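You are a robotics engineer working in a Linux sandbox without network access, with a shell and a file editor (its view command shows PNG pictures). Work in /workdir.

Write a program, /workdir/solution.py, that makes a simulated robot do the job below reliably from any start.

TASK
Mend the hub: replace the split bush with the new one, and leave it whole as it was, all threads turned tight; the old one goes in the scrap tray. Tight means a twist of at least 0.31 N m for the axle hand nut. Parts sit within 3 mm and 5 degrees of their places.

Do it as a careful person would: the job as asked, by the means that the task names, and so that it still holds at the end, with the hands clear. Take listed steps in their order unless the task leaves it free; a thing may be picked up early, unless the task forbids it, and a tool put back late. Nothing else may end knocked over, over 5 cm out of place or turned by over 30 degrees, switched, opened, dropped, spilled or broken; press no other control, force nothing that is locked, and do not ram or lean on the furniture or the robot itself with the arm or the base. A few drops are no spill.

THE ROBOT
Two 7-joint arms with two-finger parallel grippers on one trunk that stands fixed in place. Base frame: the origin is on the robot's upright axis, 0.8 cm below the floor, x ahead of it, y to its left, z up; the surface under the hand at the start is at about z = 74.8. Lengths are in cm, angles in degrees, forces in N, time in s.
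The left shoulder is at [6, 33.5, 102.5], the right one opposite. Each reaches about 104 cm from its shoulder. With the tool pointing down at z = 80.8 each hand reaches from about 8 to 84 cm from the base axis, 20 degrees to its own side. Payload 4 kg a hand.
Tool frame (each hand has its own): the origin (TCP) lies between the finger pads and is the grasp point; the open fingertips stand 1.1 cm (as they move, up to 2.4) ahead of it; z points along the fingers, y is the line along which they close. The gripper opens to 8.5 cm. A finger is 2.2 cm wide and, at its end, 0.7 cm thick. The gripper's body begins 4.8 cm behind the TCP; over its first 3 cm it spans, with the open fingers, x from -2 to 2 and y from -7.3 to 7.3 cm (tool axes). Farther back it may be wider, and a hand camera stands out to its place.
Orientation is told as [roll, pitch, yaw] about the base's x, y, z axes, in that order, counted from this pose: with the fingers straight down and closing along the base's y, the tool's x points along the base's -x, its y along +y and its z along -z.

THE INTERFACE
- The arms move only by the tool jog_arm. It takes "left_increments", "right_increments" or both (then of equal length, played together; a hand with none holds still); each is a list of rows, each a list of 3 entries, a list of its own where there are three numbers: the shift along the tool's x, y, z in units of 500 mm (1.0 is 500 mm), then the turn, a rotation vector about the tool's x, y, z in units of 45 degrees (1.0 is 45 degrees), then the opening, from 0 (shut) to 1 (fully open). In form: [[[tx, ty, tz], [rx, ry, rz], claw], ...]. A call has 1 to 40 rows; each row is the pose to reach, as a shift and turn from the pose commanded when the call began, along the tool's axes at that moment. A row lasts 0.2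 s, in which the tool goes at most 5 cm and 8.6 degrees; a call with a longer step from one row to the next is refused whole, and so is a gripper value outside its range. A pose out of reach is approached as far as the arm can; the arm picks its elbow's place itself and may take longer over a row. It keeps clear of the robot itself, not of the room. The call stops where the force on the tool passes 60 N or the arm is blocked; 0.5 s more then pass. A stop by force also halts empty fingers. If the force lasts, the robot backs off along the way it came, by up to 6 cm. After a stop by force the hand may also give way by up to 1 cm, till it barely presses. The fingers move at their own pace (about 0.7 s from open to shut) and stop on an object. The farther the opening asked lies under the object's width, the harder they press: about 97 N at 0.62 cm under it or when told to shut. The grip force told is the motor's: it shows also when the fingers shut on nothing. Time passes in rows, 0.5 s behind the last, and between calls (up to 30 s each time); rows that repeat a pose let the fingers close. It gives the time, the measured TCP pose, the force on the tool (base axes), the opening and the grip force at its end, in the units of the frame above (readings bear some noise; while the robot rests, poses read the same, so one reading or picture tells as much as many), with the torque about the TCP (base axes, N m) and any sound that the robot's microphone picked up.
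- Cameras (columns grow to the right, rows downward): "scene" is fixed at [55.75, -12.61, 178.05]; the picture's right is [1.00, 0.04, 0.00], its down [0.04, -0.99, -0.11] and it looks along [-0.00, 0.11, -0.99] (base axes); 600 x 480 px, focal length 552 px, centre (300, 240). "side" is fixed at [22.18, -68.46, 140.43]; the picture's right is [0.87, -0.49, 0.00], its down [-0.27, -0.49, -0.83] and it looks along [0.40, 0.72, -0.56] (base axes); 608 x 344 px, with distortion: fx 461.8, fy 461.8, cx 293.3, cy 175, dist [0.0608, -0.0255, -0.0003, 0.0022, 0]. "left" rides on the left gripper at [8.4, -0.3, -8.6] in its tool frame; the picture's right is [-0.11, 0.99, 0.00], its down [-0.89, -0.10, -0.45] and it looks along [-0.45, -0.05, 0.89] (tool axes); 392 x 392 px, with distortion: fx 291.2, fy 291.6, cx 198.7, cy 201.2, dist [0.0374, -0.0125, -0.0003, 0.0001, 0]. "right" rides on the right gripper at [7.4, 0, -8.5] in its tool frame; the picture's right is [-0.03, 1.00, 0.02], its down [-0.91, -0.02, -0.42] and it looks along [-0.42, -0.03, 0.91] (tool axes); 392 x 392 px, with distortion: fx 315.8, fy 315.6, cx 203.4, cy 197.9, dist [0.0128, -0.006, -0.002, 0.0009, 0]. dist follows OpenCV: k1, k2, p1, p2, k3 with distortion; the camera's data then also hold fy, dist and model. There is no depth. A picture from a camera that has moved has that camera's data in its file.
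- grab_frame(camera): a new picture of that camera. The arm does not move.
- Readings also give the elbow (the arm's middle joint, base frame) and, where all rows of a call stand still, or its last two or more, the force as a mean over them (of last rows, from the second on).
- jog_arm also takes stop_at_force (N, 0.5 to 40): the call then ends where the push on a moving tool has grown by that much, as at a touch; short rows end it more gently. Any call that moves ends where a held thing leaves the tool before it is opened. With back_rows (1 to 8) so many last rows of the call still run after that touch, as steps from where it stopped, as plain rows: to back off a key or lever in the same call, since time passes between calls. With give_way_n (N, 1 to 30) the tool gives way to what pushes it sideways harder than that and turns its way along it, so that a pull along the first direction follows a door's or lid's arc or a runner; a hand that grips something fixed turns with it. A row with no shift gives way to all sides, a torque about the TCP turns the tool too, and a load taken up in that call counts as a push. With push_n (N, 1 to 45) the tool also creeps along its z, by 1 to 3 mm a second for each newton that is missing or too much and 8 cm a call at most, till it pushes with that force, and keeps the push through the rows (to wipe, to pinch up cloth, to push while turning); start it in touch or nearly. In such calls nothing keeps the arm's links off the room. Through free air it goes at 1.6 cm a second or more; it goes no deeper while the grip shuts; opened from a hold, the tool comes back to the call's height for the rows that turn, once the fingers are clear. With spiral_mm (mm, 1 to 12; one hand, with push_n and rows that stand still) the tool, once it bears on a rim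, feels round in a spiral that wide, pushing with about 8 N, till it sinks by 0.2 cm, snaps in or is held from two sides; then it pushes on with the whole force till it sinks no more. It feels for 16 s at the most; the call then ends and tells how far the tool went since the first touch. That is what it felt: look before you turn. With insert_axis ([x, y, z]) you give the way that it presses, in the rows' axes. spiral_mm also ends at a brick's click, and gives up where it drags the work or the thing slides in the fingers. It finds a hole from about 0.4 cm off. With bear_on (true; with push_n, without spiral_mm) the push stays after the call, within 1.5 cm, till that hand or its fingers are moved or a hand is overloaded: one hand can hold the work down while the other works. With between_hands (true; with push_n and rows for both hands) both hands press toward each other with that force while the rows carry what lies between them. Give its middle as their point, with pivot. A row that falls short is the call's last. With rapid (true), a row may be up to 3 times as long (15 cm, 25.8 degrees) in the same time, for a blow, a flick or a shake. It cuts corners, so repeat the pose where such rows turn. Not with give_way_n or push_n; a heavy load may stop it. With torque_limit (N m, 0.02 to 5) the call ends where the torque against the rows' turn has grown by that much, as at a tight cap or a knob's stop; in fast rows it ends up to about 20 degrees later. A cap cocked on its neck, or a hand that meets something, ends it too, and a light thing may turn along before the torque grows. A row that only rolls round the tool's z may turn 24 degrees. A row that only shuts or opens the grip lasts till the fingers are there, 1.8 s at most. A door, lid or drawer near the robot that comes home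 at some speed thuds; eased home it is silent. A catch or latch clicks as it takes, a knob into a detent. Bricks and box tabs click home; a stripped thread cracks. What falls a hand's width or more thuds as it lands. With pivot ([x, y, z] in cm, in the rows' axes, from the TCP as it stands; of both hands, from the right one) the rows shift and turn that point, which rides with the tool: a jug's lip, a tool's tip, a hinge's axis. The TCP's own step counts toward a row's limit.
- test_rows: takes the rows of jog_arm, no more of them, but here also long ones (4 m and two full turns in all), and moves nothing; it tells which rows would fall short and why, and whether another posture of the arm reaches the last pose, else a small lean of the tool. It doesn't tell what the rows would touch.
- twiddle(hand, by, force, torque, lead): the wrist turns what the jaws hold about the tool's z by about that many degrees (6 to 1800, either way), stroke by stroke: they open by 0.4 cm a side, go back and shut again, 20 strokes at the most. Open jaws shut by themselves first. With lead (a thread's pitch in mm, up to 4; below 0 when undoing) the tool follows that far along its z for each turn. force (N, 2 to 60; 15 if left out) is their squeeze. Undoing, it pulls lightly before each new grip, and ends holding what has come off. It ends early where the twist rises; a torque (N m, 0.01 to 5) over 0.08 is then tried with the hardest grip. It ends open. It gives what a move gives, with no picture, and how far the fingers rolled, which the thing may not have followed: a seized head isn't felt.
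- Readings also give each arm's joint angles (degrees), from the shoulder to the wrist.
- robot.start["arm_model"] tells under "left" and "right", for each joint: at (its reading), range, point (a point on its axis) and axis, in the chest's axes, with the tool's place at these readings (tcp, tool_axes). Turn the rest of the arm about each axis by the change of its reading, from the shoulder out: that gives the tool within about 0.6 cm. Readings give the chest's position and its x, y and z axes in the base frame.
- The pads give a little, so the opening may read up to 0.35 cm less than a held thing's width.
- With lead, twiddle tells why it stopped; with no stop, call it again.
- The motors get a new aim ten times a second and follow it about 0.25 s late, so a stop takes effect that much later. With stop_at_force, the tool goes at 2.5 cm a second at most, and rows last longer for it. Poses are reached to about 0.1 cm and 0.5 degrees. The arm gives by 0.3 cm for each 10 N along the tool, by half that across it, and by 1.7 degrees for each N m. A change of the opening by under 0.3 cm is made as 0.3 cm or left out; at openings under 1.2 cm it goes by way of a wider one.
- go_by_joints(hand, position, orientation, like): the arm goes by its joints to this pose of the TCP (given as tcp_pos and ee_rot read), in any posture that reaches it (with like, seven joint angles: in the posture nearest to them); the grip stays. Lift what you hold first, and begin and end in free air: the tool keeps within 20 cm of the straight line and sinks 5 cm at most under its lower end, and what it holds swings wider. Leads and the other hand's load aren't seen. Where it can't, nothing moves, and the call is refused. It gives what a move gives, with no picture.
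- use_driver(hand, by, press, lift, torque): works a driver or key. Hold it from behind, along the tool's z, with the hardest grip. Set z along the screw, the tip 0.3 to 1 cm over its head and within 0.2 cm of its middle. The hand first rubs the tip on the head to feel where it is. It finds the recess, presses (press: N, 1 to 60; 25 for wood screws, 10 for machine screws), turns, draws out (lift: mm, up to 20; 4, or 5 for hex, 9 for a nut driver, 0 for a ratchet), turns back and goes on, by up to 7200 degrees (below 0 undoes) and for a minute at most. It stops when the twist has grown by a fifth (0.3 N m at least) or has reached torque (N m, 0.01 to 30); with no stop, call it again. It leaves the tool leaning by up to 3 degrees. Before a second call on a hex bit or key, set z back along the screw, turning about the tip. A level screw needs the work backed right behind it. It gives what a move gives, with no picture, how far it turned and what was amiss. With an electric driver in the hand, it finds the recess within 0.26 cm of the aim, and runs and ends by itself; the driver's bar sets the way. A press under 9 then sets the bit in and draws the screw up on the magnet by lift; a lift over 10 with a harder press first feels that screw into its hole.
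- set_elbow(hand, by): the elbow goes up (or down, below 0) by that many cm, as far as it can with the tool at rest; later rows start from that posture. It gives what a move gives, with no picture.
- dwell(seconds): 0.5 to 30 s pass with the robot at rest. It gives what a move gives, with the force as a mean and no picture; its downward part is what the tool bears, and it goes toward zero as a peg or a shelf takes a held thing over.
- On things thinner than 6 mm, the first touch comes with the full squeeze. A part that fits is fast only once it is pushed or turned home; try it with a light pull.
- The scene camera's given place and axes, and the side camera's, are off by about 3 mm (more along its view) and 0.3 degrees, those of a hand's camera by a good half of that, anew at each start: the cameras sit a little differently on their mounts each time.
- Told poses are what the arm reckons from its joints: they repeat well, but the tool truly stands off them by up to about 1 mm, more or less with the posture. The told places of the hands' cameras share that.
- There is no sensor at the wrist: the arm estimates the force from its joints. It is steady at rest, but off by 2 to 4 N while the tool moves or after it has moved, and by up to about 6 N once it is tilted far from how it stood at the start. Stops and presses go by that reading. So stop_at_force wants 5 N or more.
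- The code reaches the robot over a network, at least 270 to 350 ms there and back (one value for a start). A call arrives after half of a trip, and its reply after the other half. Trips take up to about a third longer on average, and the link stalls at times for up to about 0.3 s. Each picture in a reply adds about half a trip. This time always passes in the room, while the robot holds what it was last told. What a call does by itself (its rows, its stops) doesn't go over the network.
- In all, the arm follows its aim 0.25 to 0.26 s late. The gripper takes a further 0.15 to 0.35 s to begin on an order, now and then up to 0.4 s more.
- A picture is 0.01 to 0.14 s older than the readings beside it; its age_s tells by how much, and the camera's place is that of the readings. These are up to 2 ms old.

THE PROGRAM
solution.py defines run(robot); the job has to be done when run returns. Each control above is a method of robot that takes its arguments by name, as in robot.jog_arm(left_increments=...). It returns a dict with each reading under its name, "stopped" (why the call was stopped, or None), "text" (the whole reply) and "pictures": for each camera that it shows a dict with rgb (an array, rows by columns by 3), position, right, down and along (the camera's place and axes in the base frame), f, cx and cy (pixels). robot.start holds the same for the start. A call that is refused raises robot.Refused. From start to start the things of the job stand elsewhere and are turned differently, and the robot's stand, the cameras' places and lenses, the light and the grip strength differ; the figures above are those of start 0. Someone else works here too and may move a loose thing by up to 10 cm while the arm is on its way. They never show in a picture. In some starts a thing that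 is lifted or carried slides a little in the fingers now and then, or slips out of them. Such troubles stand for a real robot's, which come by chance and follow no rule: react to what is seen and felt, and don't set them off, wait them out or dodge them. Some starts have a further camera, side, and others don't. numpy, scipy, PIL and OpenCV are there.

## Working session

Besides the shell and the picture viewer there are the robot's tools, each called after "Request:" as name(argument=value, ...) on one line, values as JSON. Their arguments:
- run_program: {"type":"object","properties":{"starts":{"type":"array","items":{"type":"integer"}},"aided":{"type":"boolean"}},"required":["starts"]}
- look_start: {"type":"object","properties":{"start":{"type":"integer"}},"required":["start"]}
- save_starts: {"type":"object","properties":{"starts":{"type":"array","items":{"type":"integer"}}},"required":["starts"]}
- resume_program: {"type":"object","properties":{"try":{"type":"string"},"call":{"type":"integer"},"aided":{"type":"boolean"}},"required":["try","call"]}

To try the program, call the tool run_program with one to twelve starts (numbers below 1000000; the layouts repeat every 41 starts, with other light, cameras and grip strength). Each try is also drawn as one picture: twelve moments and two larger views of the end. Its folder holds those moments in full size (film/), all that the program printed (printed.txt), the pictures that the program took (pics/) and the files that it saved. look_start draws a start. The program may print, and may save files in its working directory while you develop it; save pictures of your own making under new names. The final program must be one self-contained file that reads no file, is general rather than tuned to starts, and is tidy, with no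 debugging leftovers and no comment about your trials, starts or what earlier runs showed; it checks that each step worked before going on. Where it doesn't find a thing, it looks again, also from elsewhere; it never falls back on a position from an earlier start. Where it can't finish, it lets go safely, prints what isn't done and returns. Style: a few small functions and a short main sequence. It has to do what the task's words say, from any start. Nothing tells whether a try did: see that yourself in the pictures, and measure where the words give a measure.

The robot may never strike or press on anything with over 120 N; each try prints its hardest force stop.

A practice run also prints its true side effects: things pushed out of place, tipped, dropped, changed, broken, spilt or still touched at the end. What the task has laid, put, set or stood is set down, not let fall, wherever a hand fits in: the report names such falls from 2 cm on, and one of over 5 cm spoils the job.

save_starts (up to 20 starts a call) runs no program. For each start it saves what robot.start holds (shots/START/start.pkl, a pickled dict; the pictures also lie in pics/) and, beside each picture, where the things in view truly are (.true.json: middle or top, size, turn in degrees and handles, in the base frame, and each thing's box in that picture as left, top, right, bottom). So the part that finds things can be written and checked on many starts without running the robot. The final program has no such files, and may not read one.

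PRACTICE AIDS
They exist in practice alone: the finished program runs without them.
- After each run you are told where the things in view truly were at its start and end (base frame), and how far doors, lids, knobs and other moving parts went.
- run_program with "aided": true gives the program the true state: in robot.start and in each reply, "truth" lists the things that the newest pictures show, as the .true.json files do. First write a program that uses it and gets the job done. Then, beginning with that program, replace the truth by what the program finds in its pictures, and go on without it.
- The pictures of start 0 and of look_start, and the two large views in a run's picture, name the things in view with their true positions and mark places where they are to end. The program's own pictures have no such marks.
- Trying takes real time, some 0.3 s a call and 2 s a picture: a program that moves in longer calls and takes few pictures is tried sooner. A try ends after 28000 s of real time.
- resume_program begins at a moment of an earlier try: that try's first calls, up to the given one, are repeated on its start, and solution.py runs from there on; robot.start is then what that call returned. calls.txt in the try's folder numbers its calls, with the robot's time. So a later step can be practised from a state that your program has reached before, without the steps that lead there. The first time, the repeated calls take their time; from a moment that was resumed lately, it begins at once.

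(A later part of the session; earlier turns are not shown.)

```bash
cd /workdir && for d in runs/033_*; do echo "$d: $(grep -i twiddle $d/calls.txt | tail -1 | cut -c1-220)"; done; ls runs/033_start5005 runs/033_start5005/pics | tr '\n' ' '; echo; grep -n -i "left the tool" runs/033_start4004/calls.txt | cut -c1-200; head -3 runs/033_start5005/calls.txt | cut -c1-200
```

```text
runs/033_start1001: 322 1202.2 s twiddle
runs/033_start10010: 318 1153.1 s twiddle
runs/033_start11011: 300 1040.4 s twiddle
runs/033_start2002: 312 1077.5 s twiddle
runs/033_start3003: 316 1152.4 s twiddle
runs/033_start40: 307 1213.8 s twiddle
runs/033_start4004: 358 1297.9 s twiddle
runs/033_start5005: 287 980.5 s twiddle
runs/033_start6006: 311 1070.8 s twiddle
runs/033_start7007: 293 1050.4 s twiddle
runs/033_start8008: 299 1079.4 s twiddle
runs/033_start9009: 309 1076.3 s twiddle
runs/033_start5005: calls.txt film film.png pics printed.txt solution.py  runs/033_start5005/pics: 000_left.json 000_left.png 000_right.json 000_right.png 000_scene.json 000_scene.png 000_side.json 000_side.png 007_scene.json 007_scene.png 011_scene.json 011_scene.png 012_scene.json 012_scene.png 013_scene.json 013_scene.png 026_right.json 026_right.png 028_right.json 028_right.png 031_right.json 031_right.png 034_right.json 034_right.png 037_right.json 037_right.png 041_scene.json 041_scene.png 042_scene.json 042_scene.png 047_right.json 047_right.png 056_right.json 056_right.png 064_right.json 064_right.png 080_scene.json 080_scene.png 081_scene.json 081_scene.png 100_scene.json 100_scene.png 123_right.json 123_right.png 126_right.json 126_right.png 128_right.json 128_right.png 130_scene.json 130_scene.png 131_side.json 131_side.png 133_right.json 133_right.png 134_right.json 134_right.png 152_right.json 152_right.png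 153_right.json 153_right.png 157_scene.json 157_scene.png 158_side.json 158_side.png 160_right.json 160_right.png 162_right.json 162_right.png 163_scene.json 163_scene.png 166_right.json 166_right.png 170_right.json 170_right.png 175_right.json 175_right.png 179_right.json 179_right.png 184_right.json 184_right.png 187_right.json 187_right.png 193_right.json 193_right.png 199_right.json 199_right.png 206_right.json 206_right.png 211_right.json 211_right.png 216_right.json 216_right.png 219_right.json 219_right.png 222_right.json 222_right.png 225_right.json 225_right.png 231_right.json 231_right.png 233_right.json 233_right.png 234_scene.json 234_scene.png 238_right.json 238_right.png 242_right.json 242_right.png 247_right.json 247_right.png 250_right.json 250_right.png 254_right.json 254_right.png 257_right.json 257_right.png 262_right.json 262_right.png 264_right.json 264_right.png 265_scene.json 265_scene.png 269_right.json 269_right.png 273_right.json 273_right.png 278_right.json 278_right.png 281_right.json 281_right.png 285_right.json 285_right.png 289_right.json 289_right.png 295_right.json 295_right.png 303_right.json 303_right.png 311_right.json 311_right.png 318_right.json 318_right.png 
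1 5.9 s jog_arm
2 7.6 s go_by_joints
3 8.8 s jog_arm
```

View /workdir/runs/033_start5005/film.png

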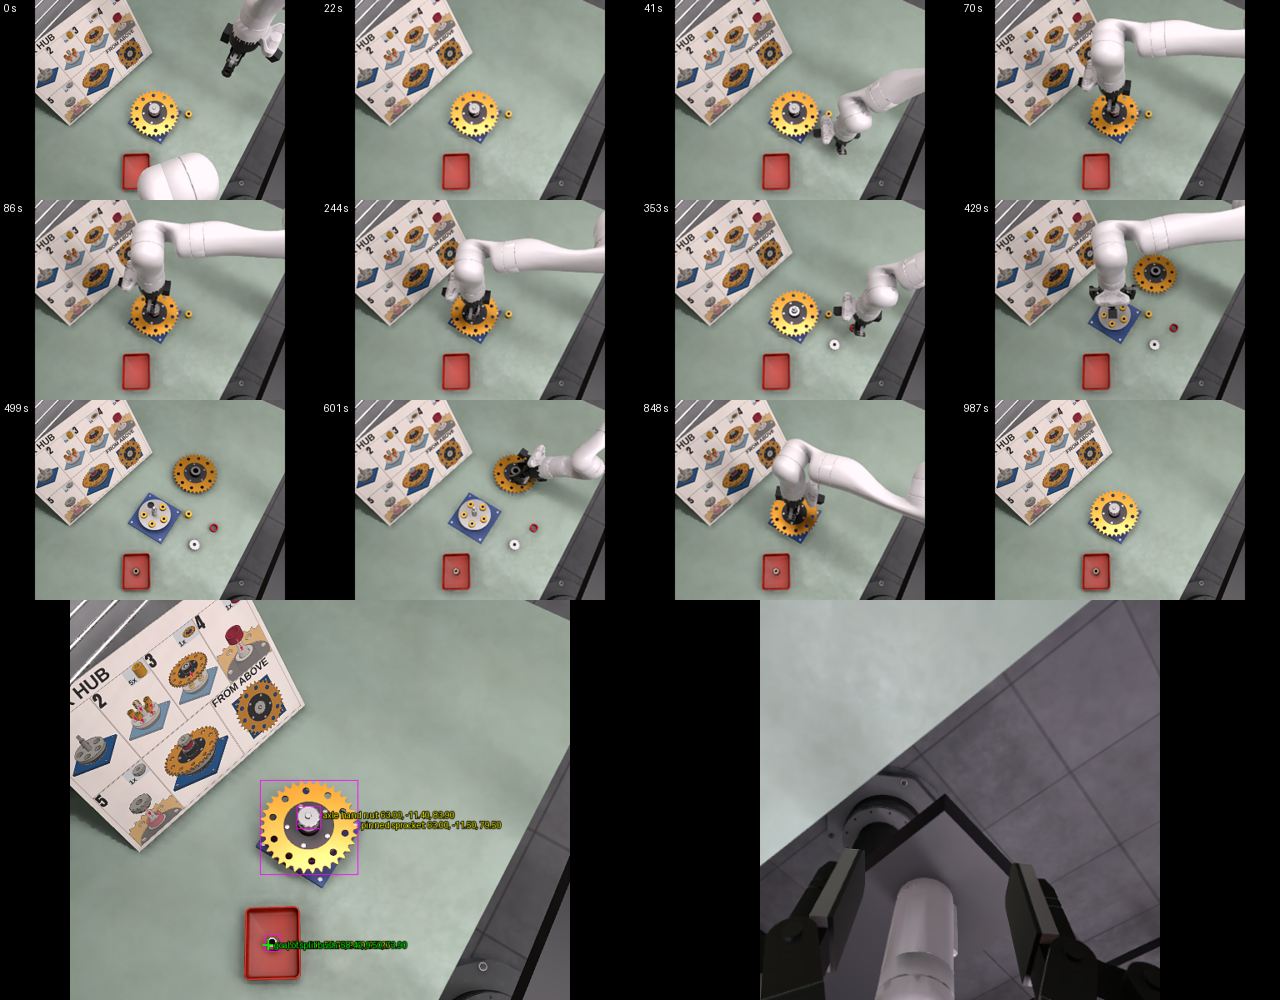

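```bash
cd /workdir && python3 - <<'E'
import glob,cv2,numpy as np,os
T=[]
for s,a,b in ((9009,185,225),(4004,160,260),(6006,195,235)):
    F=[f for f in sorted(glob.glob(f'runs/033_start{s}/pics/*_right.png')) if a<=int(os.path.basename(f)[:3])<=b][:(16 if s==4004 else 8)]
    for f in F:
        im=cv2.resize(cv2.imread(f),(196,196),interpolation=cv2.INTER_AREA); cv2.putText(im,f'{s}:{os.path.basename(f)[:3]}',(3,190),0,.45,(255,0,255),1); T.append(im)
    T+=[T[0]*0]*(-len(T)%8)
cv2.imwrite('pics/m.png',np.vstack([np.hstack(T[k:k+8]) for k in range(0,len(T),8)]))
E
cmp solution.py runs/033_start40/solution.py && echo same
```

```text
same
```

View /workdir/pics/m.png

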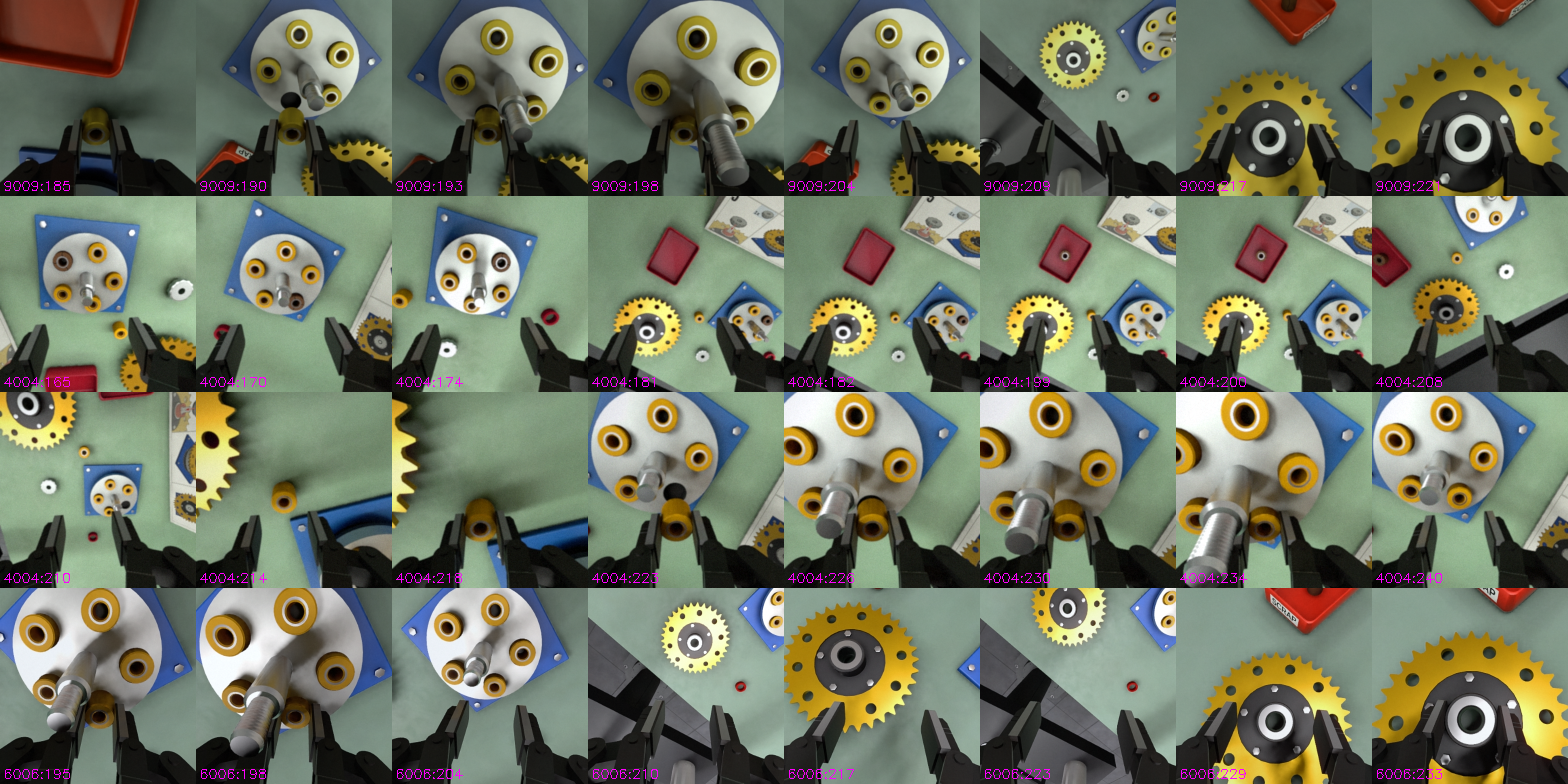

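```bash
cd /workdir && python3 - <<'E'
import glob,cv2,numpy as np,os
T=[]
for f in sorted(glob.glob('runs/033_start4004/pics/*_right.png')):
    if 75<=int(os.path.basename(f)[:3])<=164:
        im=cv2.resize(cv2.imread(f),(240,240),interpolation=cv2.INTER_AREA); cv2.putText(im,os.path.basename(f)[:3],(3,234),0,.5,(255,0,255),1); T.append(im)
T+=[T[0]*0]*(-len(T)%4)
cv2.imwrite('pics/m.png',np.vstack([np.hstack(T[k:k+4]) for k in range(0,len(T),4)]))
E
```

```text
(no output)
```

View /workdir/pics/m.png

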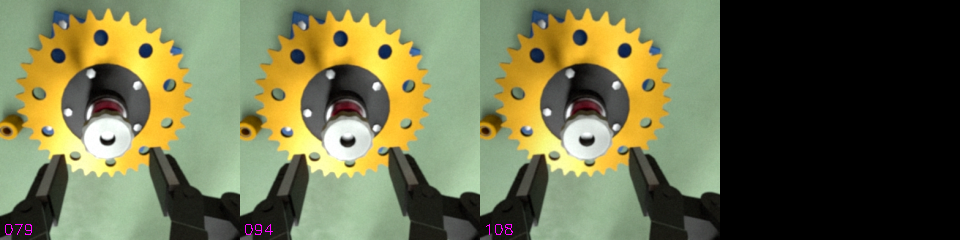

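```bash
cd /workdir && python3 - <<'E'
import glob,cv2,numpy as np,os
T=[]
for f in sorted(glob.glob('runs/033_start4004/pics/*_right.png')):
    if int(os.path.basename(f)[:3])>240:
        im=cv2.resize(cv2.imread(f),(180,180),interpolation=cv2.INTER_AREA); cv2.putText(im,os.path.basename(f)[:3],(3,174),0,.5,(255,0,255),1); T.append(im)
T+=[T[0]*0]*(-len(T)%8)
cv2.imwrite('pics/m.png',np.vstack([np.hstack(T[k:k+8]) for k in range(0,len(T),8)]))
E
grep go_by_joints runs/033_start4004/calls.txt | tr '\n' ';'
```

```text
2 7.3 s go_by_joints;7 20.7 s go_by_joints;30 75.0 s go_by_joints;102 507.6 s go_by_joints;120 548.7 s go_by_joints;140 609.1 s go_by_joints;178 698.5 s go_by_joints;218 774.4 s go_by_joints;238 828.9 s go_by_joints;269 906.6 s go_by_joints;299 967.3 s go_by_joints;331 1029.7 s go_by_joints;
```

View /workdir/pics/m.png

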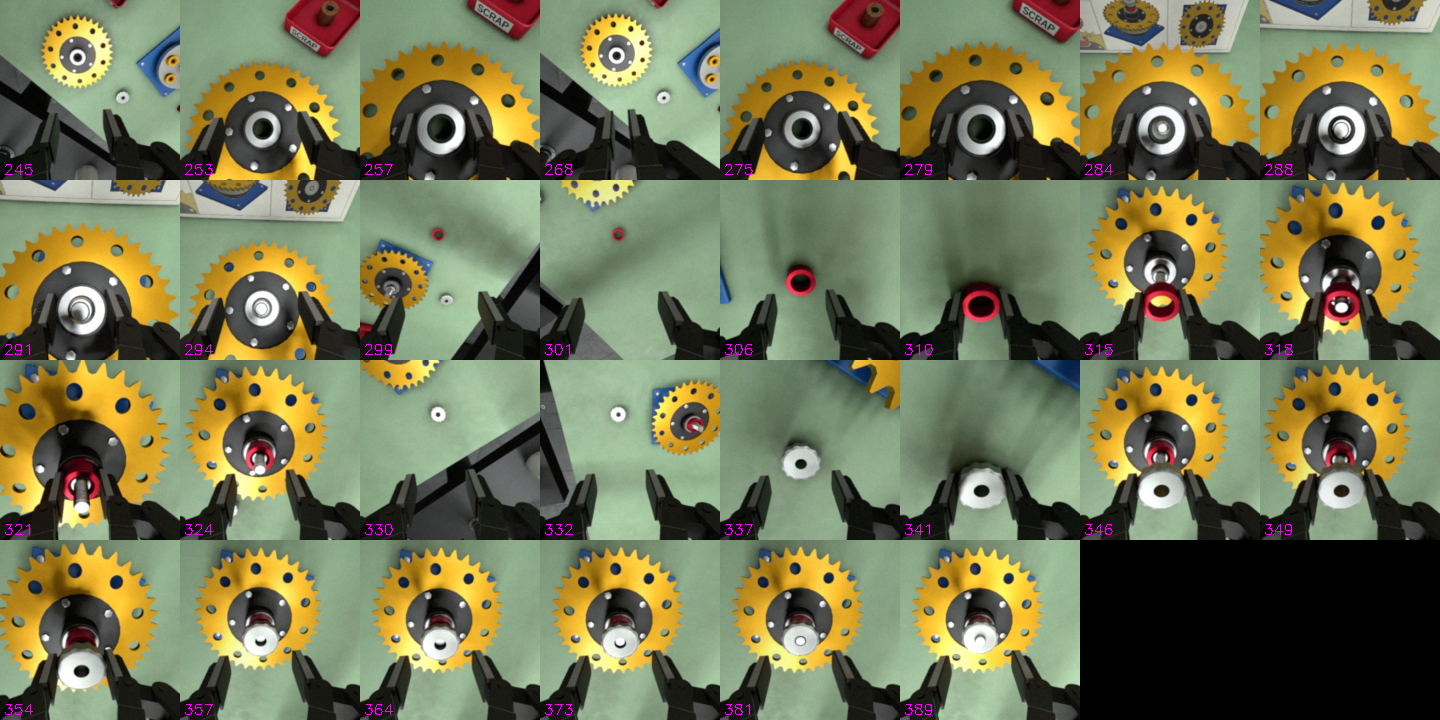

